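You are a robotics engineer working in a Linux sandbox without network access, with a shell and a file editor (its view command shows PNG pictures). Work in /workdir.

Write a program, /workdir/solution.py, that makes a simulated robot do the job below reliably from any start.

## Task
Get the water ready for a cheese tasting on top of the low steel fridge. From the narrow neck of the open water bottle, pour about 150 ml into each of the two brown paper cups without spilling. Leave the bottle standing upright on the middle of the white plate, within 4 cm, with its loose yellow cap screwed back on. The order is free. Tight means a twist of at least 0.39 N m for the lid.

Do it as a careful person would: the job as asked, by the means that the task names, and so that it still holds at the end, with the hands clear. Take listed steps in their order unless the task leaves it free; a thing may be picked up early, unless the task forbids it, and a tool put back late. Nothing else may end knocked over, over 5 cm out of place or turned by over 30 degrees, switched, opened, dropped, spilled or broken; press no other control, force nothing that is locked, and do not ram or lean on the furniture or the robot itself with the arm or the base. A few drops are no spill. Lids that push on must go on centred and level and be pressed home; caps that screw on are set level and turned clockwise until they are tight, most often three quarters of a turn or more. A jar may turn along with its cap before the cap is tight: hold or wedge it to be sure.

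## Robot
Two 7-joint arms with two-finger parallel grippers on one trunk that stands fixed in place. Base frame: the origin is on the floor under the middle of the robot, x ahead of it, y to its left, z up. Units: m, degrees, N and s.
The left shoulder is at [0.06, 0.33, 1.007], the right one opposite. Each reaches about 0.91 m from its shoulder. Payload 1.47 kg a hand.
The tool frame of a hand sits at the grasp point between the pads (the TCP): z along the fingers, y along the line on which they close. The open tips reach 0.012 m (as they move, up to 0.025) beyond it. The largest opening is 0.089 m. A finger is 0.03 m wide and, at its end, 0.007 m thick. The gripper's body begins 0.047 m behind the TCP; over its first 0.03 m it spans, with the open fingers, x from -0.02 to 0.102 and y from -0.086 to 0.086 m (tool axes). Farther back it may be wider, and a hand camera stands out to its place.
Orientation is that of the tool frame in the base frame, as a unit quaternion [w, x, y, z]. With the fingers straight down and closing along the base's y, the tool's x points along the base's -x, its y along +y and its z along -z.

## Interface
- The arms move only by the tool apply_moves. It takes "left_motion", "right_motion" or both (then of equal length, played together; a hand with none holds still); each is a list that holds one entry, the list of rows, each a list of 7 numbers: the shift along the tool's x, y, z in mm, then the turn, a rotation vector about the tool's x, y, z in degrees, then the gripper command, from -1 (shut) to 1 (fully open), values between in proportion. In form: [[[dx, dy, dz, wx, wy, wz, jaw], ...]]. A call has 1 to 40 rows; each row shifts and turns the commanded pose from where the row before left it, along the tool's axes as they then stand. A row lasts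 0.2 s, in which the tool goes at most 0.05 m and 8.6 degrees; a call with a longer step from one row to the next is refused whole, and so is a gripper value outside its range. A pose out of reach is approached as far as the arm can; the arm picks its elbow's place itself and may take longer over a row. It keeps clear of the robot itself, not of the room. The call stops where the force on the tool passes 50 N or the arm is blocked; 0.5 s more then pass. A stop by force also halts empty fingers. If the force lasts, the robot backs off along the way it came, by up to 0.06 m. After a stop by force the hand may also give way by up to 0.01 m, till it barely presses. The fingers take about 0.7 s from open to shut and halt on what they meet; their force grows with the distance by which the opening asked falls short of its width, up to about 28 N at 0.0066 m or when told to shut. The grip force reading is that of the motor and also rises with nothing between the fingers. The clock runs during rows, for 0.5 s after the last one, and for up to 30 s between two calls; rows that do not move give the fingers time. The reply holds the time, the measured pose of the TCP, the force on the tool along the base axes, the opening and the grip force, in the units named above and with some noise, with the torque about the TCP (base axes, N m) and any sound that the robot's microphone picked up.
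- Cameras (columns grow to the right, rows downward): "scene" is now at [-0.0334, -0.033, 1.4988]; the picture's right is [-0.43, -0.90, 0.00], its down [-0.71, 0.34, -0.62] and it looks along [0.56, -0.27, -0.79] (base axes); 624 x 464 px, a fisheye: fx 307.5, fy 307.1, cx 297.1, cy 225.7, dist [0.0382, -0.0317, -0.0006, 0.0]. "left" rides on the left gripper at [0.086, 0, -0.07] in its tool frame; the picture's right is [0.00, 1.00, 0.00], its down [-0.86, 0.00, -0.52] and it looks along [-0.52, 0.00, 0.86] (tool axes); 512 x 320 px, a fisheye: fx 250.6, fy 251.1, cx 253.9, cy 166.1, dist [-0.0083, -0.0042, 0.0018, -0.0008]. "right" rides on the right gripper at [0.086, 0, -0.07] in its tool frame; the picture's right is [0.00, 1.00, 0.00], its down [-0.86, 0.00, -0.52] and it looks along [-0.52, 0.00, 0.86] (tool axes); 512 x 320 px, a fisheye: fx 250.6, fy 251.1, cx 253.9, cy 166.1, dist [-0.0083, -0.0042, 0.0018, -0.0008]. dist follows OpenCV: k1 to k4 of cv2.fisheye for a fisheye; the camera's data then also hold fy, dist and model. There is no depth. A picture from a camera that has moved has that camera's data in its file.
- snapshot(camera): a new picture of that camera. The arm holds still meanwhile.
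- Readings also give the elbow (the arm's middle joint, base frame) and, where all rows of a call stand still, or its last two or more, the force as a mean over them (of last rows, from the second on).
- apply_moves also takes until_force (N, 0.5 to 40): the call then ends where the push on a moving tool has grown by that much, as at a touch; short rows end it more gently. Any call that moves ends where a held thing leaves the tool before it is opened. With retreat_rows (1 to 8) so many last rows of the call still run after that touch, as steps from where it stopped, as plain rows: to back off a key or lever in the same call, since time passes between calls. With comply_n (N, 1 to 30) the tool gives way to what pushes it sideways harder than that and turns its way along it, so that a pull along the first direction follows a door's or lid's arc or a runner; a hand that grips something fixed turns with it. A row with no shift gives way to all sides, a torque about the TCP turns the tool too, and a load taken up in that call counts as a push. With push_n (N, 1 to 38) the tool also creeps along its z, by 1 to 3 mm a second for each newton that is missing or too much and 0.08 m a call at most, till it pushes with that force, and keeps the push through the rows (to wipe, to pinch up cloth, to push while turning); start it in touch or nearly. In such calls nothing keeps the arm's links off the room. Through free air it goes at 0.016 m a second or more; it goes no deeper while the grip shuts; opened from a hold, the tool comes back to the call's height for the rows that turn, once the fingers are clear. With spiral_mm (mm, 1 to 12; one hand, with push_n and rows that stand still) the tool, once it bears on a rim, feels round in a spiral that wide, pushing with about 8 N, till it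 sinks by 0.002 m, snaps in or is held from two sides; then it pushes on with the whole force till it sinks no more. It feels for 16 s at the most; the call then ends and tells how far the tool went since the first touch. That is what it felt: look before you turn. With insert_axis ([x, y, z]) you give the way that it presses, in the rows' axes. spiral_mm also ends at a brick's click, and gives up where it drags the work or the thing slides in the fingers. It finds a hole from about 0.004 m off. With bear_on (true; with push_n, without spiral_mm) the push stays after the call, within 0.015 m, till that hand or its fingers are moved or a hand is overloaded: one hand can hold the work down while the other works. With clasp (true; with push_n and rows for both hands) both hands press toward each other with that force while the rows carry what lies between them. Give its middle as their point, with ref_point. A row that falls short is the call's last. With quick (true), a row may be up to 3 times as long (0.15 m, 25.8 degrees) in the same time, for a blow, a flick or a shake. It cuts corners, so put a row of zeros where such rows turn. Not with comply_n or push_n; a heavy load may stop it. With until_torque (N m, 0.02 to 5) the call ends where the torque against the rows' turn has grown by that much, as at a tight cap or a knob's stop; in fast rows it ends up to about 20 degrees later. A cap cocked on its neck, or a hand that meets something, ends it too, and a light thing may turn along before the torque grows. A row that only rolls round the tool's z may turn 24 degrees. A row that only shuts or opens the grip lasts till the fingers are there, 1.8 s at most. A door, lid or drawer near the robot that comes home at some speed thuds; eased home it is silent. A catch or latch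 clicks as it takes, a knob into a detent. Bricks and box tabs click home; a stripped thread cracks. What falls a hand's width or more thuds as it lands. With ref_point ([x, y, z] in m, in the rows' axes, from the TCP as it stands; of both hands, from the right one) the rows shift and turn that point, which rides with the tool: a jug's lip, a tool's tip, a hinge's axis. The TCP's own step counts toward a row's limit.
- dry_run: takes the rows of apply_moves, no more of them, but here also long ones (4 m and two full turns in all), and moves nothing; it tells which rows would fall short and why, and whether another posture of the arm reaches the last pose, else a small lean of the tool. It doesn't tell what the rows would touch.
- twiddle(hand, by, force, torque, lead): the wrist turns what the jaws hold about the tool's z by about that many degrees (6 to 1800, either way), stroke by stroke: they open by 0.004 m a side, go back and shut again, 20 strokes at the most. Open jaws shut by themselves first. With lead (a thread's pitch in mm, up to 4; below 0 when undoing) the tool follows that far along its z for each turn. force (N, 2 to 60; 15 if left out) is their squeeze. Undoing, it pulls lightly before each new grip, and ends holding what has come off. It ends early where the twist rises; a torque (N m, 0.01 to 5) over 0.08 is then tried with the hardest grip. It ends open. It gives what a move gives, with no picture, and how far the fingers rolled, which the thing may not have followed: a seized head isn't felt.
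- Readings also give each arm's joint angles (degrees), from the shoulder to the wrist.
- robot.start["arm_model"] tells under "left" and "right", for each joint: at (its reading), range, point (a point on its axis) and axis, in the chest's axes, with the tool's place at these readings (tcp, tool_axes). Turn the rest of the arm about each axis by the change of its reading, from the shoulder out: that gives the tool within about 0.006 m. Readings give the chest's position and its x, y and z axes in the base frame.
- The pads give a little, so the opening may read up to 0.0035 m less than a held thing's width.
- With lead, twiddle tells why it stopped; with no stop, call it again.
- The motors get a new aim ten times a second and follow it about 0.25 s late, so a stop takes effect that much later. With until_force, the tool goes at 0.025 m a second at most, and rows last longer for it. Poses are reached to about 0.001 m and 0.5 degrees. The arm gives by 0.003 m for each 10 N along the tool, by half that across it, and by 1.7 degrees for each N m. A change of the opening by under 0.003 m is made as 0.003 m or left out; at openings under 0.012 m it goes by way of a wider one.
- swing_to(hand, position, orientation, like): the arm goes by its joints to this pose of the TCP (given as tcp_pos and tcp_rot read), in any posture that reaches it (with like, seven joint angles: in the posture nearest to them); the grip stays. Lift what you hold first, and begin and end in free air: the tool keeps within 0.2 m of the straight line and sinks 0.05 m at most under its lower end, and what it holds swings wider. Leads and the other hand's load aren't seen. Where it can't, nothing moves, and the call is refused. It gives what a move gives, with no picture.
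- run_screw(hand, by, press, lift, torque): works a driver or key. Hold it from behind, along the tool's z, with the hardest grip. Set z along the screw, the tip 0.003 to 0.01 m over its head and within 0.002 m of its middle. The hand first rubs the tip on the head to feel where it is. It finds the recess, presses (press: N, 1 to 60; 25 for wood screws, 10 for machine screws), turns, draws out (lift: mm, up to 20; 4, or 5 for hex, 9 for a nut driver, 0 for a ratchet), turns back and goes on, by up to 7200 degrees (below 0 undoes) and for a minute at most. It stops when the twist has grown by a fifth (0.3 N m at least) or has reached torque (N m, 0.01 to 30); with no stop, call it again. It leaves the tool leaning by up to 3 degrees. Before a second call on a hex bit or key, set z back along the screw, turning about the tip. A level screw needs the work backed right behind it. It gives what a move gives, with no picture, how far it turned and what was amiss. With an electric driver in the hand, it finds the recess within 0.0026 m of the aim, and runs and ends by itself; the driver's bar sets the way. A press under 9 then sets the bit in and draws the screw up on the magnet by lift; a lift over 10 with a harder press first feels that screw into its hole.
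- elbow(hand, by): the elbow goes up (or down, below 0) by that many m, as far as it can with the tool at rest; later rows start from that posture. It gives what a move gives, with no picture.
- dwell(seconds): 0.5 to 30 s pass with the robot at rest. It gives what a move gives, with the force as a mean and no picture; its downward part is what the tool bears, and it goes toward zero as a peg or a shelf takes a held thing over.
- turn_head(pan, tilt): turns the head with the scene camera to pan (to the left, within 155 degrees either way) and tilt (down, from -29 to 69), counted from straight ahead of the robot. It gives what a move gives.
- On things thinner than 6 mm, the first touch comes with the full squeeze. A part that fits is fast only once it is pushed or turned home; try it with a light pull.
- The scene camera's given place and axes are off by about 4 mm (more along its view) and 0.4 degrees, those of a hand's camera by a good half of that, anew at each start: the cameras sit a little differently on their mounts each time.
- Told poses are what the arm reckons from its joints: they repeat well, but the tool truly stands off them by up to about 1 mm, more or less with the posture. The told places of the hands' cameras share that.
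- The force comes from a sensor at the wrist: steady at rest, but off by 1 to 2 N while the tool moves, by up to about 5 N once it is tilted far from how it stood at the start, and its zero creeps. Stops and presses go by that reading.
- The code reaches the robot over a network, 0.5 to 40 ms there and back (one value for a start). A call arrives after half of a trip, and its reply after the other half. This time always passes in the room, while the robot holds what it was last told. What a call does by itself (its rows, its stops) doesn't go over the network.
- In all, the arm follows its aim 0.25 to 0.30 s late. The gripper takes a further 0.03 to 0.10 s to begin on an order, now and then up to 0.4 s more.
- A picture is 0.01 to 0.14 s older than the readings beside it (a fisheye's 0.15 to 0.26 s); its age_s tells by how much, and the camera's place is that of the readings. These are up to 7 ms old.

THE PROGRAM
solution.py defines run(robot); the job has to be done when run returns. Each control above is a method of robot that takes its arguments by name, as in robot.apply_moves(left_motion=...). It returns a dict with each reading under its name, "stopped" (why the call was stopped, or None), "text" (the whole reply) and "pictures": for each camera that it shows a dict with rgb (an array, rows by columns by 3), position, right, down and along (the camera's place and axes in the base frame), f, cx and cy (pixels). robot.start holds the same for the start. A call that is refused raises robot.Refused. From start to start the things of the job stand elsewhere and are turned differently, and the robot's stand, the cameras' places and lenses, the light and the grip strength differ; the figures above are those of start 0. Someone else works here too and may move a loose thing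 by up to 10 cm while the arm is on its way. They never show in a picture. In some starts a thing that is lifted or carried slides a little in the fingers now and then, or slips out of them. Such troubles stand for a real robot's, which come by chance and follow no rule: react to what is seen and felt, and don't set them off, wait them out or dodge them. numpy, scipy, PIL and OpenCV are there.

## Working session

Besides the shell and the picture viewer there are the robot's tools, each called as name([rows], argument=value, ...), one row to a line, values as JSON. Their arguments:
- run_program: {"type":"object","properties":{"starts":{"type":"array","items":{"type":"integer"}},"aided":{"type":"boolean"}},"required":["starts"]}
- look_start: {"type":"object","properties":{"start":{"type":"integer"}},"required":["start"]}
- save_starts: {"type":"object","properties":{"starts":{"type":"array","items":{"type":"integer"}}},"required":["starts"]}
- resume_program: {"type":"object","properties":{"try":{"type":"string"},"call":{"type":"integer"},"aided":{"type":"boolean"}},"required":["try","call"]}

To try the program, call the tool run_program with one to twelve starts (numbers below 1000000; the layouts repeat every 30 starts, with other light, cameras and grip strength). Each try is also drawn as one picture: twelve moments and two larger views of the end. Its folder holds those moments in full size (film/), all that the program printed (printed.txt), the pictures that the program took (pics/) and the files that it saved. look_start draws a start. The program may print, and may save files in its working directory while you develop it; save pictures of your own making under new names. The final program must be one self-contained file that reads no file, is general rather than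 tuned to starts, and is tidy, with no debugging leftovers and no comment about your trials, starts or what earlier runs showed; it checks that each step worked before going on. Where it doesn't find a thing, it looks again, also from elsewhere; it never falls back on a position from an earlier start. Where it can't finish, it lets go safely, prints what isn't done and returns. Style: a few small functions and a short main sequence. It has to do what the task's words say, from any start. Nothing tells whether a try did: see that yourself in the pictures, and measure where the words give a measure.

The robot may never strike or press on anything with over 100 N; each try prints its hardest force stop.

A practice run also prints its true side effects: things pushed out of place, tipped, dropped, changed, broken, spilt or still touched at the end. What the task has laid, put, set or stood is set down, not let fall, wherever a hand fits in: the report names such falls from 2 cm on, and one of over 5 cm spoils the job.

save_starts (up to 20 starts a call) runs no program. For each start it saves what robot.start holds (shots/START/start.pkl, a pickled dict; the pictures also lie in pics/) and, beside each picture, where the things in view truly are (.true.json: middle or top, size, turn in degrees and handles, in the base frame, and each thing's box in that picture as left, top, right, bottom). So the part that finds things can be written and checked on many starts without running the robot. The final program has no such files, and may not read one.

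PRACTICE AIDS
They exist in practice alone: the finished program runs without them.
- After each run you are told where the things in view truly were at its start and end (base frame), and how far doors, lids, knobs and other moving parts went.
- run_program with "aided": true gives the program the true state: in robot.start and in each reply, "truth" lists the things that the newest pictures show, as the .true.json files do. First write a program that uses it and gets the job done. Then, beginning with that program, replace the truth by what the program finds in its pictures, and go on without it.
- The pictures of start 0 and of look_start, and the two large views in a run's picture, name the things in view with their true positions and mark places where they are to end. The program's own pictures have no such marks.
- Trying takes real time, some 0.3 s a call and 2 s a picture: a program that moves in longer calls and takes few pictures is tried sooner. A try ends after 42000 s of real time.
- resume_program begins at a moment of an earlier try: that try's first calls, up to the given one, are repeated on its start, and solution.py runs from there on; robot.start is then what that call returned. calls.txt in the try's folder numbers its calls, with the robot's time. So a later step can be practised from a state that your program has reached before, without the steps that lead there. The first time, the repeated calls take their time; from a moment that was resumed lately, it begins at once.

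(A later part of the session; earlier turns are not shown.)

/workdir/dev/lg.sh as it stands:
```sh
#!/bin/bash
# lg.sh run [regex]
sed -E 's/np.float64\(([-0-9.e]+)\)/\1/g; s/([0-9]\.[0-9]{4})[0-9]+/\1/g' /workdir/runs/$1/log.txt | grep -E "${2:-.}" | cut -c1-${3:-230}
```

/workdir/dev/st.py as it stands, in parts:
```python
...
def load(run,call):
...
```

run_program(starts=[0,14,19,28])

```text
start 0: the program ran to its end; ended at 282 s after 164 calls; force stops 0; side effects: none; picture: runs/025_start0/film.png
truly, at the start (base frame, m): water bottle middle [0.837, 0.019, 0.976], turned 166.0 degrees; paper cup middle [0.649, -0.131, 0.926], turned 106.0 degrees; paper cup middle [0.581, -0.381, 0.926], turned 124.0 degrees; tasting plate middle [0.528, 0.202, 0.88], turned 163.0 degrees
truly, at the end (base frame, m): water bottle middle [0.527, 0.199, 0.983], turned -149.0 degrees; paper cup middle [0.649, -0.131, 0.926], turned 106.0 degrees; paper cup middle [0.581, -0.381, 0.926], turned 124.0 degrees; tasting plate middle [0.528, 0.202, 0.88], turned 162.0 degrees; lid middle [0.527, 0.199, 1.086], turned 22.0 degrees
truly, parts that move: sandwich press lid turns from 0 (shut) to 100 (open) degrees: -0 at the start, -0 to -0 on the way, -0 at the end; dial turns from 0 (shut) to 355 (open) degrees: 0 at the start, 0 to 0 on the way, 0 at the end; sandwich press switch turns from -7 (shut) to 7 (open) degrees: -7 at the start, -7 to -7 on the way, -7 at the end; left stock fridge door turns from 0 (shut) to 105 (open) degrees: 0 at the start, 0 to 0 on the way, 0 at the end
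Done: 150 ml in the first cup, 150 ml in the second cup

start 14: the program ran to its end; ended at 123 s after 86 calls; force stops 0; side effects: none; picture: runs/025_start14/film.png
truly, at the start (base frame, m): water bottle middle [0.564, 0.118, 0.976], turned 122.0 degrees; paper cup middle [0.643, -0.275, 0.926], turned 171.0 degrees; paper cup middle [0.531, -0.26, 0.926], turned -2.0 degrees; tasting plate middle [0.511, 0.3, 0.88], turned 100.0 degrees
truly, at the end (base frame, m): water bottle middle [0.564, 0.119, 0.976], turned 116.0 degrees; paper cup middle [0.643, -0.275, 0.926], turned 171.0 degrees; paper cup middle [0.531, -0.26, 0.926], turned -2.0 degrees; tasting plate middle [0.511, 0.3, 0.88], turned 100.0 degrees
truly, parts that move: dial turns from 0 (shut) to 355 (open) degrees: 0 at the start, 0 to 0 on the way, 0 at the end; sandwich press switch turns from -7 (shut) to 7 (open) degrees: -7 at the start, -7 to -7 on the way, -7 at the end; sandwich press lid turns from 0 (shut) to 100 (open) degrees: -0 at the start, -0 to -0 on the way, -0 at the end
Starting afresh: the left arm did not get to its place.
Not seen: cap
Not seen: cap
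Not seen: cap
Not done: cap screwed on, bottle on the plate

start 19: the program ran to its end; ended at 310 s after 177 calls; force stops 0; side effects: none; picture: runs/025_start19/film.png
truly, at the start (base frame, m): water bottle middle [0.592, -0.065, 0.976], turned 105.0 degrees; paper cup middle [0.735, -0.054, 0.926], turned -59.0 degrees; paper cup middle [0.464, -0.361, 0.926], turned 177.0 degrees; tasting plate middle [0.533, 0.3, 0.88], turned -129.0 degrees
truly, at the end (base frame, m): water bottle middle [0.538, 0.308, 0.983], turned 116.0 degrees; paper cup middle [0.735, -0.054, 0.926], turned -59.0 degrees; paper cup middle [0.464, -0.361, 0.926], turned 177.0 degrees; tasting plate middle [0.533, 0.301, 0.88], turned -130.0 degrees; lid middle [0.538, 0.308, 1.086], turned 19.0 degrees
truly, parts that move: dial turns from 0 (shut) to 355 (open) degrees: 0 at the start, 0 to 0 on the way, 0 at the end; sandwich press switch turns from -7 (shut) to 7 (open) degrees: -7 at the start, -7 to -7 on the way, -7 at the end; sandwich press lid turns from 0 (shut) to 100 (open) degrees: -0 at the start, -0 to -0 on the way, -0 at the end; left stock fridge door turns from 0 (shut) to 105 (open) degrees: 0 at the start, 0 to 0 on the way, 0 at the end
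Not seen: cap
Done: 150 ml in the first cup, 150 ml in the second cup

start 28: the program ran to its end; ended at 231 s after 137 calls; force stops 0; side effects: none; picture: runs/025_start28/film.png
truly, at the start (base frame, m): water bottle middle [0.496, -0.189, 0.976], turned -20.0 degrees; paper cup middle [0.622, -0.14, 0.926], turned 105.0 degrees; paper cup middle [0.526, -0.36, 0.926], turned 103.0 degrees; tasting plate middle [0.484, 0.309, 0.88], turned 114.0 degrees
truly, at the end (base frame, m): water bottle middle [0.487, 0.319, 0.983], turned -33.0 degrees; paper cup middle [0.622, -0.14, 0.926], turned 105.0 degrees; paper cup middle [0.526, -0.36, 0.926], turned 103.0 degrees; tasting plate middle [0.48, 0.308, 0.88], turned 114.0 degrees; lid middle [0.487, 0.319, 1.086], turned -80.0 degrees
truly, parts that move: sandwich press lid turns from 0 (shut) to 100 (open) degrees: -0 at the start, -0 to -0 on the way, -0 at the end; dial turns from 0 (shut) to 355 (open) degrees: 0 at the start, 0 to 0 on the way, 0 at the end; sandwich press switch turns from -7 (shut) to 7 (open) degrees: -7 at the start, -7 to -7 on the way, -7 at the end; right stock fridge door turns from 0 (shut) to 105 (open) degrees: 0 at the start, 0 to 0 on the way, 0 at the end; left stock fridge door turns from 0 (shut) to 105 (open) degrees: 0 at the start, 0 to 0 on the way, 0 at the end
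Done: 150 ml in the first cup, 150 ml in the second cup
```

```bash
cd /workdir; cp dev/final_020.py solution.py; dev/lg.sh 025_start14 'choose|FAILED|RAISED|stopped|locate cap|close_on|hollow|let_go|heard|find_things|LAY' 240; for s in 0 19 28; do echo; dev/lg.sh 025_start$s 'LAY|badly|find_things|choose left  \(|close_on left' 200; done
cat > /tmp/w/z2.py <<'EOF'
import sys; sys.path.insert(0,'/workdir/dev')
from st import *
V=[v for v in pickle.load(open('/workdir/runs/025_start14/views.pkl','rb')) if v[4]=='look_round'][7:]
W=Image.new('RGB',(1536,960))
for i,v in enumerate(V[:4]+V[4:6]+V[8:11]):
    im=Image.fromarray(v[3]['rgb']).resize((512,320)); ImageDraw.Draw(im).text((3,3),f'{v[0]} {v[1]}',fill='red'); W.paste(im,(i%3*512,i//3*320))
W.save('/workdir/view/a.png')
EOF
python3 /tmp/w/z2.py
```

```text
[21 27s] find_things {'first cup': ([0.642, -0.268], 1.62), 'second cup': ([0.532, -0.254], 1.61), 'plate': ([0.508, 0.308], 1.83), 'cap': ([0.71, 0.075], 2.58), 'bottle': ([0.565, 0.12], 2.34)}
[22 27s] choose right  10 az 20 gap 48 spare 25 from [  2. -50.  -9. 107.  12.  82. -23.]
[30 47s] close_on right [0.5668, 0.1227, 0.9817] F [-1.1, -0.7, 2.1] w 0.0572 25.8 q [ 62.  35. -19. 121.  10. -53.   6.]
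[39 58s] choose left  (array([0.71 , 0.075]), 52) az -21 gap 75 spare 42 from [ -4. -50.  -7. 107.  16.  83. -27.]
[42 64s] locate cap [0.7085 0.0735] 0.63 guess [0.71  0.075] []
[44 68s] locate cap [0.7085 0.072 ] 0.83 guess [0.71  0.075] []
[45 68s] is_hollow False 0.0
[47 72s] close_on left [0.7038, 0.0732, 0.9003] F [-0.2, 0.0, -0.3] w 0.0317 16.7 q [  6.  30.  15. 106. -30.   8.  23.]
[48 75s] apply_moves ['heard: thud', 'stopped in row 11 (left hand): the held thing left the tool; the commanded pose is now the measured one']
[48 75s] GO FAILED take_cap [0.34  1.564] [0.53 0.34 1.36] left [0.6407, 0.0839, 1.1659] F [-0.1, 0.0, 0.0] w 0.0249 0.1 q [-6.  3. 30. 97. -5. 42.  4.]
[48 75s] take_cap RAISED Trouble('the left arm did not get to its place')
[49 76s] apply_moves ['heard: thud']
[49 76s] let_go left [0.6408, 0.0837, 1.1656] F [0.0, -0.1, -0.2] w 0.0495 0.1 q [-6.  4. 30. 97. -5. 42.  4.] [] []
[61 88s] find_things {'first cup': ([0.618, -0.244], 1.58), 'second cup': ([0.53, -0.254], 1.9), 'plate': ([0.508, 0.308], 1.32), 'cap': ([0.865, 0.12], 0.41)}
[68 94s] find_things {'first cup': ([0.642, -0.272], 1.41), 'second cup': ([0.532, -0.256], 1.73), 'plate': ([0.508, 0.3], 1.29), 'cap': ([0.865, 0.12], 0.38)}
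[75 100s] find_things {'first cup': ([0.618, -0.246], 1.56), 'second cup': ([0.528, -0.252], 2.02), 'plate': ([0.508, 0.3], 1.5), 'cap': ([0.865, 0.125], 0.39)}
[82 116s] apply_moves ["stopped in row 19 (right hand): the force on the tool changed by as much as was asked; the commanded pose now lies on the row's line, as far along as the tool got"]
[83 117s] let_go right [0.5674, 0.1213, 0.984] F [-0.6, 0.5, -0.4] w 0.0889 0.0 q [ 12.  42.  44. 118.  18. -59. -36.] [] []

[21 28s] find_things {'first cup': ([0.584, -0.382], 1.93), 'second cup': ([0.65, -0.13], 1.97), 'plate': ([0.524, 0.204], 1.68), 'cap': ([0.71, 0.02], 3.03), 'bottle': ([0.84, 0.02], 1.71)}
[39 61s] choose left  (array([0.71, 0.02]), 52) az -26 gap 58 spare 47 from [ -1. -50.  -8. 107.  14.  82. -25.]
[47 74s] close_on left [0.7054, 0.0235, 0.9001] F [0.0, -0.3, 0.0] w 0.0315 24.3 q [ 10.  34.  15. 100. -29.  11.  21.]
[48 80s] LAY [0.5776 0.2235] 20
[49 80s] choose left  (array([0.5776, 0.2235]), 52) az 8 gap 102 spare 31 from [-17. -12.   5.  78.  20.  81. -29.]
[85 129s] find_things {'first cup': ([0.582, -0.384], 1.84), 'second cup': ([0.65, -0.13], 1.91), 'plate': ([0.532, 0.204], 1.51), 'cap': ([0.58, 0.225], 1.42), 'bottle': ([0.525, 0.2], 2.23)}
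[85 129s] is_badly_placed True
[102 162s] choose left  (array([0.58 , 0.225]), 52) az -31 gap 127 spare 30 from [ -2. -50.  -7. 107.  14.  83. -25.]
[110 175s] close_on left [0.5737, 0.2272, 0.9086] F [0.5, 0.3, 2.6] w 0.0312 22.0 q [ 17.   2.  -3. 137.  68.  12. -82.]
[164 282s] find_things {'first cup': ([0.582, -0.384], 1.89), 'second cup': ([0.65, -0.132], 1.96), 'plate': ([0.532, 0.204], 1.46), 'bottle': ([0.525, 0.195], 2.68)}

[21 27s] find_things {'first cup': ([0.738, -0.05], 1.77), 'second cup': ([0.466, -0.36], 1.43), 'plate': ([0.54, 0.3], 1.77), 'cap': ([0.66, 0.075], 2.89), 'bottle': ([0.595, -0.065], 2.4)}
[39 57s] choose left  (array([0.66 , 0.075]), 52) az -23 gap 70 spare 33 from [-16. -49.  -5. 106.  24.  86. -34.]
[47 70s] close_on left [0.6567, 0.0727, 0.9004] F [-0.6, 0.2, 0.2] w 0.0316 21.6 q [ -4.  25.  25. 114. -48.   7.  38.]
[48 75s] LAY [0.5936 0.3195] 20
[49 75s] choose left  (array([0.5936, 0.3195]), 52) az 14 gap 73 spare 30 from [-31. -13.  16.  78.  24.  82. -31.]
[84 127s] find_things {'first cup': ([0.738, -0.05], 1.93), 'second cup': ([0.466, -0.36], 1.44), 'plate': ([0.54, 0.3], 1.43), 'cap': ([0.595, 0.325], 0.73), 'bottle': ([0.54, 0.3], 1.79)}
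[97 141s] find_things {'first cup': ([0.736, -0.048], 1.8), 'second cup': ([0.466, -0.36], 1.31), 'plate': ([0.54, 0.308], 1.42), 'cap': ([0.595, 0.325], 1.24), 'bottle': ([0.54, 0.3], 1.73)}
[97 141s] is_badly_placed True
[114 176s] choose left  (array([0.595, 0.325]), 52) az 19 gap 72 spare 32 from [-10. -49.  -6. 106.  20.  85. -30.]
[122 189s] close_on left [0.5881, 0.3176, 0.9067] F [0.2, 0.2, 0.1] w 0.0316 22.5 q [-94. -16.  96. 142. -15.   2.  42.]
[177 310s] find_things {'first cup': ([0.738, -0.05], 1.95), 'second cup': ([0.466, -0.36], 1.41), 'plate': ([0.54, 0.308], 1.43), 'bottle': ([0.54, 0.31], 2.46)}

[21 27s] find_things {'first cup': ([0.622, -0.136], 2.09), 'second cup': ([0.526, -0.358], 1.39), 'plate': ([0.484, 0.316], 1.67), 'cap': ([0.66, 0.025], 3.04), 'bottle': ([0.495, -0.185], 2.51)}
[39 55s] choose left  (array([0.66 , 0.025]), 52) az 3 gap 34 spare 40 from [-11. -49.  -6. 106.  20.  84. -30.]
[47 69s] close_on left [0.653, 0.0214, 0.9] F [1.0, -0.2, -0.5] w 0.0317 27.5 q [-100.  -42.  125.  107.   24.   17.   24.]
[48 74s] LAY [0.4304 0.2965] 200
[49 74s] choose left  (array([0.4304, 0.2965]), 52) az -70 gap 127 spare 31 from [-33. -14.  17.  79.  25.  82. -31.]
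[85 130s] find_things {'first cup': ([0.624, -0.136], 2.08), 'second cup': ([0.526, -0.356], 1.62), 'plate': ([0.484, 0.316], 1.47), 'cap': ([0.43, 0.3], 2.05), 'bottle': ([0.485, 0.32], 2.55)}
[86 130s] choose left  (array([0.43, 0.3 ]), 42) az -5 gap 9 spare 10 from [-29. -48.  -1. 105.  32.  90. -40.]
[86 130s] is_badly_placed False
[87 130s] choose left  (array([0.43, 0.3 ]), 42) az -5 gap 9 spare 10 from [-29. -48.  -1. 105.  32.  90. -40.]
[95 147s] close_on left [0.4173, 0.2961, 0.9057] F [0.6, -0.6, -1.6] w 0.0317 27.2 q [-23. -39.  49. 167. 122.  11. -93.]
[137 231s] find_things {'first cup': ([0.622, -0.136], 2.12), 'second cup': ([0.526, -0.358], 1.69), 'plate': ([0.484, 0.316], 1.45), 'bottle': ([0.485, 0.32], 2.13)}
```

View /workdir/view/a.png

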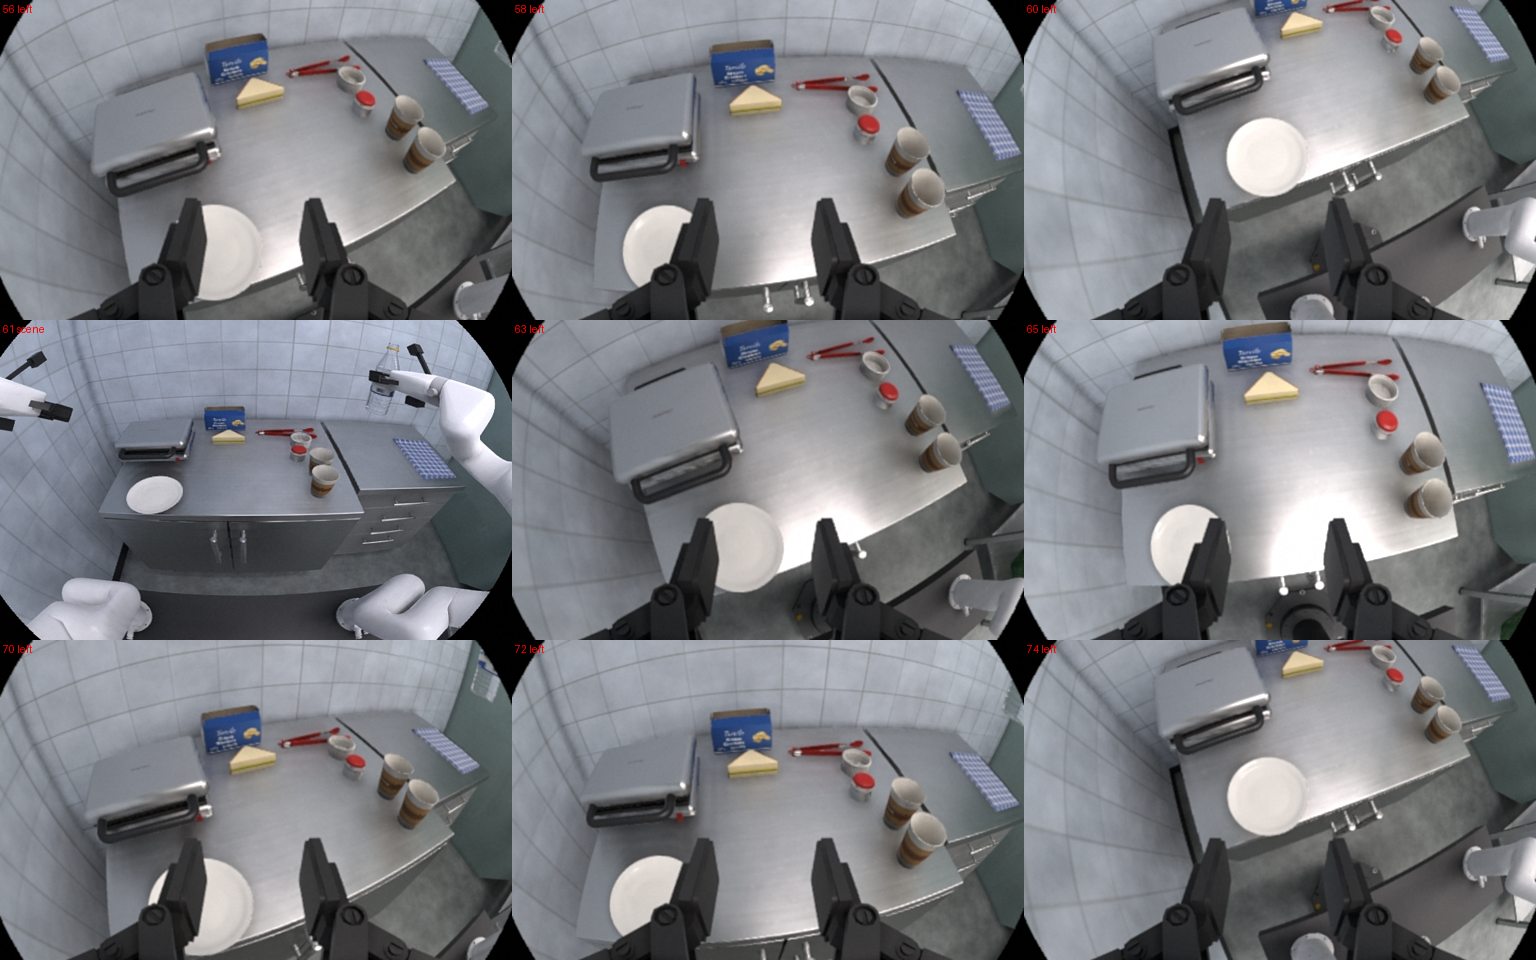

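```bash
cd /workdir && cat dev/build.sh && ls src dev && wc -l src/* && dev/build.sh && python3 /tmp/unused.py; wc -l solution.py
```

```text
#!/bin/bash
# build.sh [dev]  -> solution.py
cd /workdir
if [ "$1" = dev ]; then shift; cat src/*.py dev/trace.py "$@" > solution.py; else cat src/*.py > solution.py; fi
python3 -m py_compile solution.py
dev:
build.sh
cam.py
caps.py
data.py
dbg.py
e1.py
e2.py
e3.py
e4.py
e5.py
e6.py
e7.py
ed.py
f2.py
f3.py
fake.py
final_020.py
fitlev.py
fitlev2.py
found30.pkl
layouts.pkl
layouts_old.pkl
lg.sh
lib0.py
mk.sh
ringdata.py
scenes.pkl
sheet.py
show.py
st.py
t1.py
tb.py
tc.py
tc2.py
tclose.py
tik.py
tlinks.py
top.py
tp.py
tplan.py
tprof.py
tq.py
trace.py
tring.py
tring2.py
tw.py
tw2.py
tw3.py
tw4.py
tw5.py
x1.py
x2.py
x3.py
x4.py
x5.py

src:
10_base.py
20_sight.py
30_arm.py
40_plan.py
50_job.py
60_steps.py
  121 src/10_base.py
  182 src/20_sight.py
  109 src/30_arm.py
  181 src/40_plan.py
  150 src/50_job.py
  365 src/60_steps.py
 1108 total
unused def run
131 1109 (21, 'seat_cap')
1108 solution.py
```

```bash
cd /workdir && cat src/10_base.py src/20*.py
```

```text
"""Pour two cups of water, screw the cap on the bottle and stand the bottle on the plate."""
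from contextlib import suppress
from functools import partial
from itertools import product

import cv2
import numpy as np
from scipy import ndimage
from scipy.spatial import cKDTree
from scipy.spatial.transform import Rotation

# Sizes in metres; heights count from the foot of the thing.
TOP = 0.87
BOTTLE_H, BOTTLE_R, MOUTH_R = 0.213, 0.032, 0.0125
RING_H, RING_R = 0.198, 0.0146
CUP_H, CUP_R = 0.112, 0.0442
CAP_H, CAP_R = 0.013, 0.016
PLATE_H, PLATE_R, PLATE_FLOOR = 0.02, 0.099, 0.0065
CLUTTER_H = 0.11
# A bottle that stands closer than this to the cap may bar the way to it.
CROWDED = 0.2
# How high the foot of the bottle is carried; the height on it and the pitch from which a grip that has slid is renewed.
CLEAR_H, SLID_H, SLID_PITCH = 0.15, 0.127, 28
# Grips on the bottle: pitch, height, offset backward, pitch on setting out. The level ones leave the neck free.
LIFTING_GRIPS = (10, 0.111, 0, 10), (17, 0.108, 0.003, 17)
STEADYING_GRIPS = (0, 0.124, 0.006, 10), (0, 0.124, 0.006, 45)
# Pitches for taking the cap; steep fingers hide its edge from the other hand's camera.
CAP_PITCHES, STEEP = (42, 52, 62, 75, 90), 70
# How far the jaws close under the width of the bottle, which cracks in a hard grip, and under that of the cap.
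BOTTLE_SQUEEZE, CAP_SQUEEZE = 0.014, 0.007
# The most that the edge of a cap stands above the ring once it is set on, and once it is screwed down.
SEATED, TIGHT = 0.0105, 0.0068

# The robot: openings, points in the tool frame, and the head's mast as x, y, radius and height.
WIDE, CAP_OPENING = 0.089, 0.05
CAMERA, FINGER_CORNER = (0.086, 0, -0.07), (-0.015, 0, 0.0245)
MAST = (-0.05, 0, 0.06, 0.7)
# Balls that fill a finger (outward from its pad, z, radius), the hand (x, y, z, radius)
# and the forearm (along the wrist's hinge, toward the elbow, radius).
FINGER_BALLS = ((0.001, 0.003, 0.015), (0.004, -0.02, 0.016), (0.014, -0.042, 0.02), (0.025, -0.06, 0.021))
HAND_BALLS = ((0, 0.026, -0.068, 0.031), (0, 0.016, -0.11, 0.036), (0.092, 0, -0.078, 0.024), (-0.042, 0.01, -0.097, 0.025),
              (0, 0.012, -0.165, 0.04), (0, 0, -0.21, 0.042), (0, 0, -0.25, 0.045))
FOREARM_BALLS = ((0.01, 0, 0.045), (-0.06, 0, 0.043), (-0.06, 0.06, 0.04), (-0.03, 0.11, 0.045), (0, 0.16, 0.048),
                 (0, 0.22, 0.05), (0, 0.33, 0.065))

# Pouring, in millilitres: the aim, the flow a second, and how far the tilt runs ahead to keep up that flow.
SERVING, FLOW, HEAD = 150, 10, 45
# What the bottle keeps at a tilt in degrees.
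KEPT, TILTS = (-200, 25, 88, 171, 260, 324, 378, 412, 444, 461, 470), (120, 96, 92, 88, 84, 81, 78, 75, 70, 65, 60)

CUPS = ("first cup", "second cup")
UP = np.array([0.0, 0.0, 1.0])


class Trouble(Exception):
    """A step that can't be done."""


# ---------------------------------------------------------------- geometry

def turn(vector):
    return Rotation.from_rotvec(vector).as_matrix()


def turn_between(a, b):
    """The rotation vector that takes the axes a to the axes b."""
    return Rotation.from_matrix(b @ a.swapaxes(-1, -2)).as_rotvec()


def heading(azimuth):
    return np.array([np.cos(np.radians(azimuth)), np.sin(np.radians(azimuth)), 0.0])


def bearing(vector):
    return np.degrees(np.arctan2(vector[1], vector[0]))


def above(xy, height):
    return np.array([xy[0], xy[1], TOP + height])


def axes(azimuth, pitch):
    """Tool axes: fingers toward the azimuth and pitched down, pads upright, camera uppermost."""
    z = np.cos(np.radians(pitch)) * heading(azimuth) - np.sin(np.radians(pitch)) * UP
    y = heading(azimuth - 90)
    return np.column_stack([np.cross(y, z), y, z])


class Pose:
    """A place with axes in the base frame, or a stack of them."""

    def __init__(self, position, frame):
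        self.position, self.axes = np.array(position, float), np.array(frame)

    @property
    def azimuth(self):
        return bearing(self.axes[:, 1]) + 90

    def moved(self, shift):
        return Pose(self.position + shift, self.axes)

    def local(self, point):
        return (point - self.position) @ self.axes

    def toward(self, other, share):
        return Pose(self.position + share * (other.position - self.position),
                    turn(share * turn_between(self.axes, other.axes)) @ self.axes)

    def gap(self, other):
        """Metres and degrees to the other pose."""
        return (np.linalg.norm(other.position - self.position),
                np.degrees(np.linalg.norm(turn_between(self.axes, other.axes))))

    def is_near(self, other, metres, degrees):
        return np.linalg.norm(other.position - self.position) < metres and self.gap(other)[1] < degrees


def grid(centre, reach, step):
    """Points of a square grid round a centre, as rows by columns by 2."""
    offsets = np.arange(-reach, reach + step / 2, step)
    return np.stack(np.meshgrid(centre[0] + offsets, centre[1] + offsets, indexing="ij"), -1)

# ---------------------------------------------------------------- sight

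class View:
    """One picture, split into colour cues that can be read at points of the room."""

    def __init__(self, picture):
        self.picture = picture
        self.position = np.array(picture["position"])
        self.axes = np.array([picture[k] for k in ("right", "down", "along")])
        rgb = cv2.GaussianBlur(picture["rgb"].astype(np.float32), (0, 0), 0.7)
        rgb /= np.median(rgb[rgb.min(2) > 25], axis=0)
        red, green, blue = np.moveaxis(rgb + 0.05, 2, 0)
        warm, ruddy = np.log(red / blue), np.log(red / green)
        lit = (red > 0.3) & (ruddy < 0.85)
        self.light = np.log((red + green + blue) / 3)
        self.cool = -warm
        self.brown = np.clip(warm / 0.3 - 0.8, 0, 1) * np.clip(ruddy / 0.1 - 0.7, 0, 1) * lit
        self.yellow = np.clip((green - blue) / (green + 0.2), 0, 1) * (ruddy < 0.55)

    def pixels(self, points):
        x, y, z = np.moveaxis((points - self.position) @ self.axes.T, -1, 0)
        off = np.hypot(x, y) + 1e-9
        angle = np.arctan2(off, z)
        bent = angle * np.polyval([*self.picture["dist"][::-1], 1], np.minimum(angle, 1.2) ** 2) / off
        return (self.picture["cx"] + self.picture["f"] * bent * x,
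                self.picture["cy"] + self.picture["fy"] * bent * y)

    def read(self, cue, points):
        """The cue where the points show; nan outside the picture."""
        u, v = self.pixels(points)
        return ndimage.map_coordinates(cue, [v, u], order=1, cval=np.nan)

    def circle(self, cue, xy, radius, height, angles):
        """The cue along level circles; the angles count from the side that faces the camera."""
        toward = self.position[:2] - xy
        angle = np.arctan2(toward[..., 1:], toward[..., :1]) + np.radians(angles)
        x, y = xy[..., :1] + radius * np.cos(angle), xy[..., 1:] + radius * np.sin(angle)
        return self.read(cue, np.stack(np.broadcast_arrays(x, y, TOP + height), -1))

    def step(self, cue, xy, radius, height, angles, gap):
        """How much higher the cue is just inside the circles than just outside."""
        return self.circle(cue, xy, radius - gap, height, angles) - self.circle(cue, xy, radius + gap, height, angles)


def mean(values):
    return np.nan_to_num(values).mean(-1)


def around(count):
    return np.arange(count) * 360 / count


def sleeve_score(view, xy):
    front = [-50, -25, 0, 25, 50]
    sleeve = sum(mean(view.circle(view.brown, xy, 0.029 + 0.12 * h, h, front)) for h in (0.03, 0.055, 0.08)) / 3
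    return sleeve * (1 - mean(view.circle(view.brown, xy, 0.03, CUP_H, around(6))))


def rim_score(view, xy):
    light, cool = (view.step(cue, xy, CUP_R, CUP_H, around(60), 0.0012) for cue in (view.light, view.cool))
    return mean(np.minimum(np.hypot(light, 2 * cool), 0.2)) / 0.2


def cup_score(view, xy):
    pale = mean(np.clip(view.step(view.light, xy, CUP_R, CUP_H, around(12), 0.006), -0.1, 0.2)) / 0.2
    return sleeve_score(view, xy) + 0.5 * pale


def ring_score(view, xy, foot):
    ring, outside, inside = (-view.circle(view.cool, xy, r, foot + RING_H, around(12)) for r in (RING_R, 0.025, 0.004))
    return mean(np.clip(ring - np.maximum(outside, 0.5 * (inside + outside)), -0.1, 0.25)) / 0.25


def neck_score(view, xy, foot, frame):
    """The thin ring from close by, on a bottle with those axes."""
    centres = np.insert(xy, 2, TOP + foot + RING_H + 0.001, axis=-1)[..., None, :]
    spokes = np.array([heading(angle) for angle in around(36)]) @ frame.T
    inside, ring, outside = (view.read(view.yellow, centres + r * spokes) for r in (0.0115, RING_R, 0.0178))
    return mean(ring - np.maximum(inside, outside)) / 0.2


def band_score(view, centres, frame, gap):
    """The near half of the ring as a hand that holds the bottle sees it."""
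    spokes, along = (np.array([heading(angle + lead) for angle in range(90, 271, 10)]) @ frame.T for lead in (0, 90))
    across = np.cross(along, centres.reshape(-1, 3).mean(0) + RING_R * spokes - view.position)
    across /= np.linalg.norm(across, axis=1, keepdims=True)
    half = 0.0006 * np.abs((across * spokes).sum(1)) + 0.0019 * np.abs(across @ frame[:, 2])
    lines = [RING_R * spokes + side * (half + off).clip(0)[:, None] * across for side in (-1, 1) for off in (-gap, gap)]
    return mean(np.minimum(view.read(view.yellow, centres[..., None, None, :] + lines), 0.6)) @ [1, -1, 1, -1] / 1.2


def bottle_score(view, xy, foot):
    label, band = (view.circle(view.cool, xy, BOTTLE_R, foot + h, [-50, -25, 0, 25, 50]) for h in (0.098, 0.068))
    return ring_score(view, xy, foot) + 0.4 * mean(np.clip((band - 2 * np.abs(label)) / 0.4, -0.5, 1))


def cap_score(view, xy, foot=0.0):
    inside, outside = (view.circle(view.yellow, xy, r, foot + CAP_H - 0.004, around(10)) for r in (0.011, 0.025))
    return mean(np.minimum(inside, 0.6) - 1.5 * outside) / 0.6


def outline_score(view, xy, foot):
    """The cap from close by: its lower edge on the near side, its upper edge on the far side."""
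    far = np.cos(np.radians(around(48))) * np.linalg.norm(view.position[:2] - xy, axis=-1, keepdims=True) < CAP_R
    return sum(mean(view.step(view.yellow, xy, 0.0153, foot + 0.012 * far, around(48), gap)) for gap in (0.001, 0.002))


def closed_score(view, xy, foot):
    return cap_score(view, xy, foot + RING_H + 0.005)


def plate_score(view, xy):
    return mean(np.clip(view.step(view.light, xy, PLATE_R, PLATE_H, around(24), 0.007), -0.1, 0.2)) / 0.2


def roughly(score, view, xy):
    """The score on a grid, lenient enough for views from afar, which disagree by a few steps."""
    exact = score(view, xy)
    return sum(ndimage.maximum_filter(exact, size) for size in (1, 3, 5, 7)) / 4


def peak(views, score, points, apart_from=()):
    """The point with the best mean score over the views, and that score."""
    total = sum(score(view, points) for view in views) / len(views)
    for other in apart_from:
        total[np.linalg.norm(points - other, axis=-1) < 2 * CUP_R] = 0
    best = np.unravel_index(total.argmax(), total.shape)
    return points[best], total[best]


def front_edge(views):
    """How far ahead the fridge top begins: where its steel meets the darker front."""
    x, y = np.meshgrid(np.arange(0.25, 0.6, 0.004), np.arange(-0.25, 0.35, 0.01), indexing="ij")
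    points = np.dstack([x, y, np.full(x.shape, TOP)])
    rise = sum(np.nan_to_num(view.read(view.light, points + [0.012, 0, 0]) - view.read(view.light, points - [0.012, 0, 0]))
               for view in views)
    return x[np.median(rise, 1).argmax(), 0]


def busy_pixels(view, known):
    """Where the picture shows something other than plain steel; nan on the known pillars."""
    edges = ndimage.gaussian_gradient_magnitude(view.light, 1.0)
    busy = (edges > 0.05) | (view.light < -0.7) | (np.abs(view.cool) > 0.25)
    busy = ndimage.binary_closing(busy, iterations=3).astype(np.float32)
    for *xy, radius, height in known:
        outline = np.array([above(xy, h) + (radius + 0.014) * heading(angle) for h in (0, height) for angle in around(16)])
        cv2.fillConvexPoly(busy, cv2.convexHull(np.column_stack(view.pixels(outline)).astype(np.int32)), np.nan)
    return busy


def clutter_points(views, front, known):
    """Points that fill the other things on the top: columns that no view sees through, as high as their neighbours."""
    xy = grid((front + 0.5, 0.0), 0.48, 0.008)
    points = np.array([np.insert(xy, 2, TOP + height, axis=-1) for height in np.linspace(0, CLUTTER_H, 12)])
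    votes = np.array([view.read(busy_pixels(view, known), points) for view in views])
    share = np.nansum(votes, 0) / np.isfinite(votes).sum(0).clip(2)
    ground = ndimage.binary_opening(share[0] >= 0.75)
    columns = np.logical_and.accumulate([ground, *(share[1:] >= 0.9)])
    return points[ndimage.maximum_filter(columns, (1, 21, 9)) & ground]


def is_hollow(view, xy, foot):
    """Whether the cap lies open side up: then its rim is lighter than its inside."""
    return mean(view.step(view.light, xy, 0.0122, foot + CAP_H, around(24), 0.0016)) < -0.25


def cap_lift(view, frame, ring):
    """How high the cap's lower edge is above the centre of the ring, on a bottle with those axes."""
    heights = np.arange(0.0038, 0.012, 0.0002)
    near = np.array([[0.0154 * heading(angle) + h * UP for angle in range(120, 241, 15)] for h in heights])
    return heights[mean(np.minimum(view.read(view.yellow, ring + near @ frame.T), 0.6)) > 0.3].min(initial=np.inf)


def water_in_cup(view, xy, expected):
    """Millilitres in the cup, from the edge of the water, which is bluer and darker than the paper."""
    levels = np.arange(0.004, 0.1, 0.0005)[:, None]
    radii = 0.0279 + 0.111 * levels
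    volumes = np.cumsum(np.pi * radii ** 2 * 0.0005e6)
    edge = view.step(view.cool - 0.5 * view.light, xy, radii, levels, np.arange(50, 311, 4), 0.0012)
    score = mean(np.clip(edge, -0.15, 0.15)) * np.exp(-0.5 * ((volumes - expected) / 100) ** 2)
    return volumes[score.argmax()]
```

```bash
cd /workdir && cat src/30*.py src/40*.py
```

```text
# ---------------------------------------------------------------- arms

class Hand:
    """One arm with its gripper and camera; both hands share one dict of the latest readings."""

    def __init__(self, robot, side, readings):
        self.robot, self.side, self.readings = robot, side, readings
        self.model = {name: np.array(value) for name, value in readings["arm_model"][side].items()}
        self.shoulder = readings["chest position"] + self.model["point"][0]
        self.outward = 1 if side == "left" else -1
        self.opening, self.holds, self.home, self.barred = WIDE, None, None, []
        # Where the load was taken, the pitch of the hand at which it is upright, and where the tool has the bottle's ring.
        self.origin, self.pitch, self.ring = None, None, None

    def __getitem__(self, name):
        return self.readings[f"{self.side}_{name}"]

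    def call(self, control, **arguments):
        self.readings.update(getattr(self.robot, control)(**arguments))

    @property
    def pose(self):
        return Pose(self["tcp_pos"], Rotation.from_quat(np.roll(self["tcp_rot"], -1)).as_matrix())

    @property
    def ring_place(self):
        return self.pose.position + self.pose.axes @ self.ring

    @property
    def grasp(self):
        """How high on the held bottle the pads are."""
        return RING_H - UP @ axes(0, self.pitch) @ self.ring

    def rows(self, poses, speed):
        """Rows that lead straight from pose to pose and end with one at rest."""
        track = [self.pose]
        for goal in poses:
            metres, degrees = track[-1].gap(goal)
            count = int(max(metres / 0.04, degrees / 8) / speed) + 1
            track += [track[-1].toward(goal, k / count) for k in range(1, count + 1)]
        return [[*(1000 * a.local(b.position)).tolist(), *np.degrees(turn_between(a.axes, b.axes) @ a.axes).tolist(),
                 2 * self.opening / WIDE - 1] for a, b in zip(track, track[1:] + track[-1:])]

    def can_follow(self, poses):
        return "fall short" not in self.robot.dry_run(**{f"{self.side}_motion": [self.rows(poses, np.inf)]})["text"]

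    def play(self, rows, **options):
        """Whether the rows ran to their end."""
        for first in range(0, len(rows), 40):
            self.call("apply_moves", **{f"{self.side}_motion": [rows[first:first + 40]]}, **options)
            if self.readings["stopped"]:
                return False
        return True

    def go(self, *poses, speed=1.0):
        if not self.play(self.rows(poses, speed)) or not self.pose.is_near(poses[-1], 0.008, 4):
            raise Trouble(f"the {self.side} arm did not get to its place")

    def ease(self, *poses):
        """Go gently, where something unseen may be in the way; later ways avoid a pose that proves barred."""
        if not self.play(self.rows(poses, 0.4), until_force=7):
            self.barred.append(poses[-1])
            raise Trouble(f"the {self.side} hand met something")

    def is_home(self, joint_angles):
        return np.abs(np.subtract(joint_angles, self.home))[::2].max() < 45

    def swing(self, pose):
        """Go to the pose by the joints, in the home posture."""
        self.call("swing_to", hand=self.side, position=pose.position.tolist(), like=self.home,
                  orientation=np.roll(Rotation.from_matrix(pose.axes).as_quat(), 1).tolist())

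    def feel(self, pose):
        """Creep toward the pose; whether something was touched on the way."""
        return not self.play(self.rows([pose], 0.06), until_force=4)

    def set_down(self, pose):
        """Lower the load till it touches, which should be near that pose."""
        self.go(pose.moved(0.04 * UP), speed=0.5)
        if not self.feel(pose.moved(-0.02 * UP)):
            raise Trouble(f"the {self.holds} does not touch down")

    def grip(self, opening):
        self.opening = opening
        self.play([[0, 0, 0, 0, 0, 0, 2 * opening / WIDE - 1]])

    def close_on(self, name, width, squeeze):
        before = self.opening
        self.grip(width - squeeze)
        if not self.is_full() or self["grip_width"] > width + 0.004:
            self.grip(before)
            raise Trouble(f"the {self.side} hand missed the {name}")
        self.holds, self.origin = name, self.pose

    def is_full(self):
        return self["grip_width"] > self.opening + 0.002

    def let_go(self):
        self.grip(WIDE if self.holds == "bottle" else CAP_OPENING)
        self.holds = None

    def weight(self):
        self.call("dwell", seconds=1.0)
        return -self["mean force"][2]

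    def look(self):
        return View(self.robot.snapshot(camera=self.side)["pictures"][self.side])


# ---------------------------------------------------------------- planning

def skeleton(hand, angles):
    """The tool's poses and each joint's point and axis, for rows of joint angles."""
    model, points, spins = hand.model, [], []
    origin, frame = hand.readings["chest position"], np.tile(np.eye(3), (len(angles), 1, 1))
    for point, spin, angle in zip(model["point"], model["axis"], np.radians(angles - model["at"]).T):
        points.append(origin + frame @ point)
        spins.append(frame @ spin)
        frame = frame @ turn(np.outer(angle, spin))
        origin = points[-1] - frame @ point
    return Pose(origin + frame @ model["tcp"], frame @ model["tool_axes"].T), np.stack(points, 1), np.stack(spins, 1)


def foresee(hand, angles, ways):
    """Step by step along all ways at once: the joint angles that follow, and how nimble the arm is there (0 if it misses)."""
    angles = np.tile(angles, (len(ways), 1))
    start = skeleton(hand, angles)[0]
    for poses in zip(*ways):
        goal = Pose([pose.position for pose in poses], [pose.axes for pose in poses])
        for share in np.linspace(0, 1, 17)[1:]:
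            aim = start.toward(goal, share)
            for _ in range(3):
                tool, points, spins = skeleton(hand, angles)
                miss = np.hstack([aim.position - tool.position, 0.25 * turn_between(tool.axes, aim.axes)])
                effect = np.dstack([np.cross(spins, tool.position[:, None] - points), 0.25 * spins])
                mobility = effect.swapaxes(1, 2) @ effect + 1e-4 * np.eye(6)
                angles = angles + np.degrees(effect @ np.linalg.solve(mobility, miss[..., None]))[..., 0]
            yield angles, np.linalg.eigvalsh(mobility)[:, 0] ** 0.5 * (np.linalg.norm(miss, axis=1) < 0.005)
        start = goal


def balls(hand, angles, opening, load=()):
    """Centres and radii of balls that enclose the hand, its load and the forearm, for rows of joint angles."""
    tool, points, spins = skeleton(hand, angles)
    parts = [*((0, opening / 2 + y, z, radius) for y, z, radius in FINGER_BALLS), *HAND_BALLS]
    parts = np.array([*parts, *((x, -y, z, radius) for x, y, z, radius in parts if y), *load])
    forearm, wrist = np.array(FOREARM_BALLS), points[:, 5:6]
    centres = np.hstack([tool.position[:, None] + parts[:, :3] @ tool.axes.swapaxes(1, 2),
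                         wrist + forearm[:, :2] @ np.stack([spins[:, 5], hand.outward * spins[:, 4]], 1),
                         (wrist + (tool.position - 0.24 * tool.axes[..., 2])[:, None]) / 2])
    return centres, np.array([*parts[:, 3], *forearm[:, 2], 0.045])


def bottle_balls(hand):
    axis = UP @ axes(0, hand.pitch)
    return [(*(hand.ring + (h - RING_H) * axis), r) for h, r in ((0.025, 0.037), (0.065, 0.034), (0.105, 0.034), (0.145, 0.029))]


def room(job, centres, radii, pillars):
    """The least gap from balls to pillars (x, y, radius, height) and clutter, and from the big balls to the top."""
    xy, height = centres[..., :2], centres[..., 2] - TOP
    beside = [(np.linalg.norm(xy - (x, y), axis=-1) - radius, top) for x, y, radius, top in (*pillars, MAST)]
    beside.append((np.where(radii > 0.039, job.front - xy[..., 0], 1), 0))
    distances = [np.hypot(apart.clip(0), (height - top).clip(0)) for apart, top in beside]
    distances.append(job.clutter.query(centres, distance_upper_bound=0.12)[0] - 0.004)
    return np.min(distances - radii, axis=(0, 2))


def rate(job, hand, start, ways, pillars, opening, load=()):
    """For each way the least gap to other things, and the least degrees to spare before a limit or a singular posture."""
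    low, high = hand.model["range"].T
    low = np.maximum(low, [-180, -180, -180, 20, -180, -180, -180])
    gaps, spares = [], []
    for angles, nimble in foresee(hand, start, ways):
        gaps.append(room(job, *balls(hand, angles, opening, load), pillars))
        spares.append(np.column_stack([angles - low, high - angles, 750 * nimble]).min(1))
    return np.min(gaps, axis=0), np.min(spares, axis=0)


def roomy(gap):
    """What a gap is worth; the first millimetres count the most."""
    return np.interp(gap, (-0.01, 0.015, 0.03), (-0.1, 0.015, 0.03))


def choose(job, hand, options, pillars, opening, load=()):
    """Of options (bonus, poses, label), the poses and label of a roomy one that the arm can follow with ease."""
    bonuses, ways, labels = zip(*options)
    gaps, spares = rate(job, hand, hand["joint angles"], ways, pillars, opening, load)
    barred = np.array([any(pose.is_near(other, 0.03, 15) for other in hand.barred for pose in way) for way in ways])
    merits = roomy(gaps) + np.interp(spares, (6, 15, 30), (-0.03, 0.01, 0.03)) - 0.1 * barred + bonuses
    for best in [k for k in np.argsort(-merits) if gaps[k] > 0.003 and spares[k] > 6][:25]:
        if hand.can_follow(ways[best]):
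            return ways[best], labels[best]
    raise Trouble(f"there is no free way for the {hand.side} arm")


def choose_carry(job, hand, options, pillars):
    """The same with the bottle in the hand: straight there, or else by way of the waiting place."""
    options = [(bonus + extra, [first, *way], label)
               for bonus, way, label in options for extra, first in ((0.015, hand.pose), (0, parked(hand)))]
    return choose(job, hand, options, pillars, WIDE, bottle_balls(hand))


def azimuths(hand, xy, spread, step):
    """Directions for the fingers, each with a small bonus for pointing away from the shoulder."""
    straight = bearing(xy - hand.shoulder[:2])
    return [(straight + off, -0.0002 * abs(off)) for off in range(-spread, spread + 1, step)]


def waiting(hand, pitch):
    """High over the top. Ways with a load start and end here, which keeps the arm in one posture."""
    drawn_in = np.interp(pitch, (52, 90), (0, 0.15))
    return Pose([0.53 - drawn_in, 0.34 * hand.outward, 1.36 - 0.6 * drawn_in], axes(-20 * hand.outward, pitch))


def parked(hand):
    return waiting(hand, hand.pitch) if hand.holds else Pose([0.33, 0.34 * hand.outward, 1.36], axes(-20 * hand.outward, 45))


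def side_pose(xy, height, azimuth, pitch, back=0.0):
    return Pose(above(xy, height) - back * heading(azimuth), axes(azimuth, pitch))


def way_to_bottle(hand, xy, foot, azimuth, pitch, height, offset, first_pitch):
    """Down from above and behind to a grip on the standing bottle, and up again."""
    steps = (0.16, 0.06), (0.08, 0.04), (0.025, 0.012), (0, 0), (CLEAR_H - foot, 0)
    poses = [side_pose(xy, foot + height + up, azimuth, pitch, offset + back) for up, back in steps]
    return [waiting(hand, first_pitch), *poses, waiting(hand, first_pitch)]


def room_to_grip(job, spots, grips):
    """For a bottle on each of the spots (place, height), the widest gap on an easy way of the right hand to it."""
    hand = job.right
    ways = [way_to_bottle(hand, xy, foot, azimuth, *grip)
            for xy, foot in spots for azimuth, _ in azimuths(hand, xy, 72, 6) for grip in grips]
    gaps, spares = rate(job, hand, hand.home, ways, job.pillars("bottle"), WIDE)
    return np.where(spares > 12, gaps, -1).reshape(len(spots), -1).max(1)


def cap_pose(xy, height, azimuth, pitch):
    """The tool with the lowest corner of its fingers beside a cap whose foot is at that height."""
    frame = axes(azimuth, pitch)
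    back = np.interp(pitch, (52, 90), (0.002, 0.015))
    return Pose(above(xy, height + 0.002) - frame @ FINGER_CORNER - back * heading(azimuth), frame)


def way_to_cap(xy, foot, azimuth, pitch):
    descent = [cap_pose(xy, foot + height, azimuth, pitch) for height in (0.13, 0.035, 0)]
    return [cap_pose(xy, 0.26, azimuth, pitch).moved([-0.06, 0, 0]), *descent]


def meeting_pose(hand, apart):
    """In mid-air, on the hand's own side of a cap that stands aslant on its edge; the two grips cross at right angles."""
    grip = cap_pose((0, 0), apart - TOP - CAP_H / 2, 45, hand.pitch)
    aslant = Rotation.from_euler("xy", [-30 - 90 * hand.outward, 40], degrees=True).as_matrix()
    return Pose([0.5, 0, 1.32] + aslant @ grip.position, aslant @ grip.axes)


def tipped(azimuth, pitch, side, tilt):
    """Tool axes that tip the bottle forward, at the angle side to the left of the fingers."""
    return turn(np.radians(tilt) * heading(azimuth + side + 90)) @ axes(azimuth, pitch)


def peering_pose(hand, cup, azimuth, side):
    """The camera looks into the cup, past the neck of a bottle that can't run yet."""
    lean = 45 - hand.pitch, np.copysign(29, side)
    frame = tipped(azimuth, hand.pitch, bearing(lean), np.hypot(*lean))
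    return Pose(above(cup, 0.33) - 0.07 * heading(azimuth + np.copysign(40, side)) - frame @ CAMERA, frame)


def pouring_pose(hand, cup, azimuth, side, rise, tilt):
    """The lip of the bottle hangs just over the cup, or higher by the rise."""
    frame, forward = tipped(azimuth, hand.pitch, side, tilt), heading(azimuth + side)
    sin, cos = np.sin(np.radians(tilt)), np.cos(np.radians(tilt))
    lip = above(cup, max(CUP_H + 0.02 + rise, 0.06 + BOTTLE_H * cos + 0.02 * sin)) - 0.016 * forward
    from_ring = (BOTTLE_H - RING_H) * (sin * forward + cos * UP) + MOUTH_R * (cos * forward - sin * UP)
    return Pose(lip - from_ring - frame @ hand.ring, frame)


def standing_pose(hand, xy, foot, azimuth):
    """The held bottle is upright, with its foot at that place and height."""
    frame = axes(azimuth, hand.pitch)
    return Pose(above(xy, foot + RING_H) - frame @ hand.ring, frame)


def lifted(hand, pose):
    """The hand at that pose or over it, with the bottle upright and its foot above the cups."""
    return side_pose(pose.position, max(pose.position[2] - TOP, hand.grasp + CLEAR_H), pose.azimuth, hand.pitch)
```

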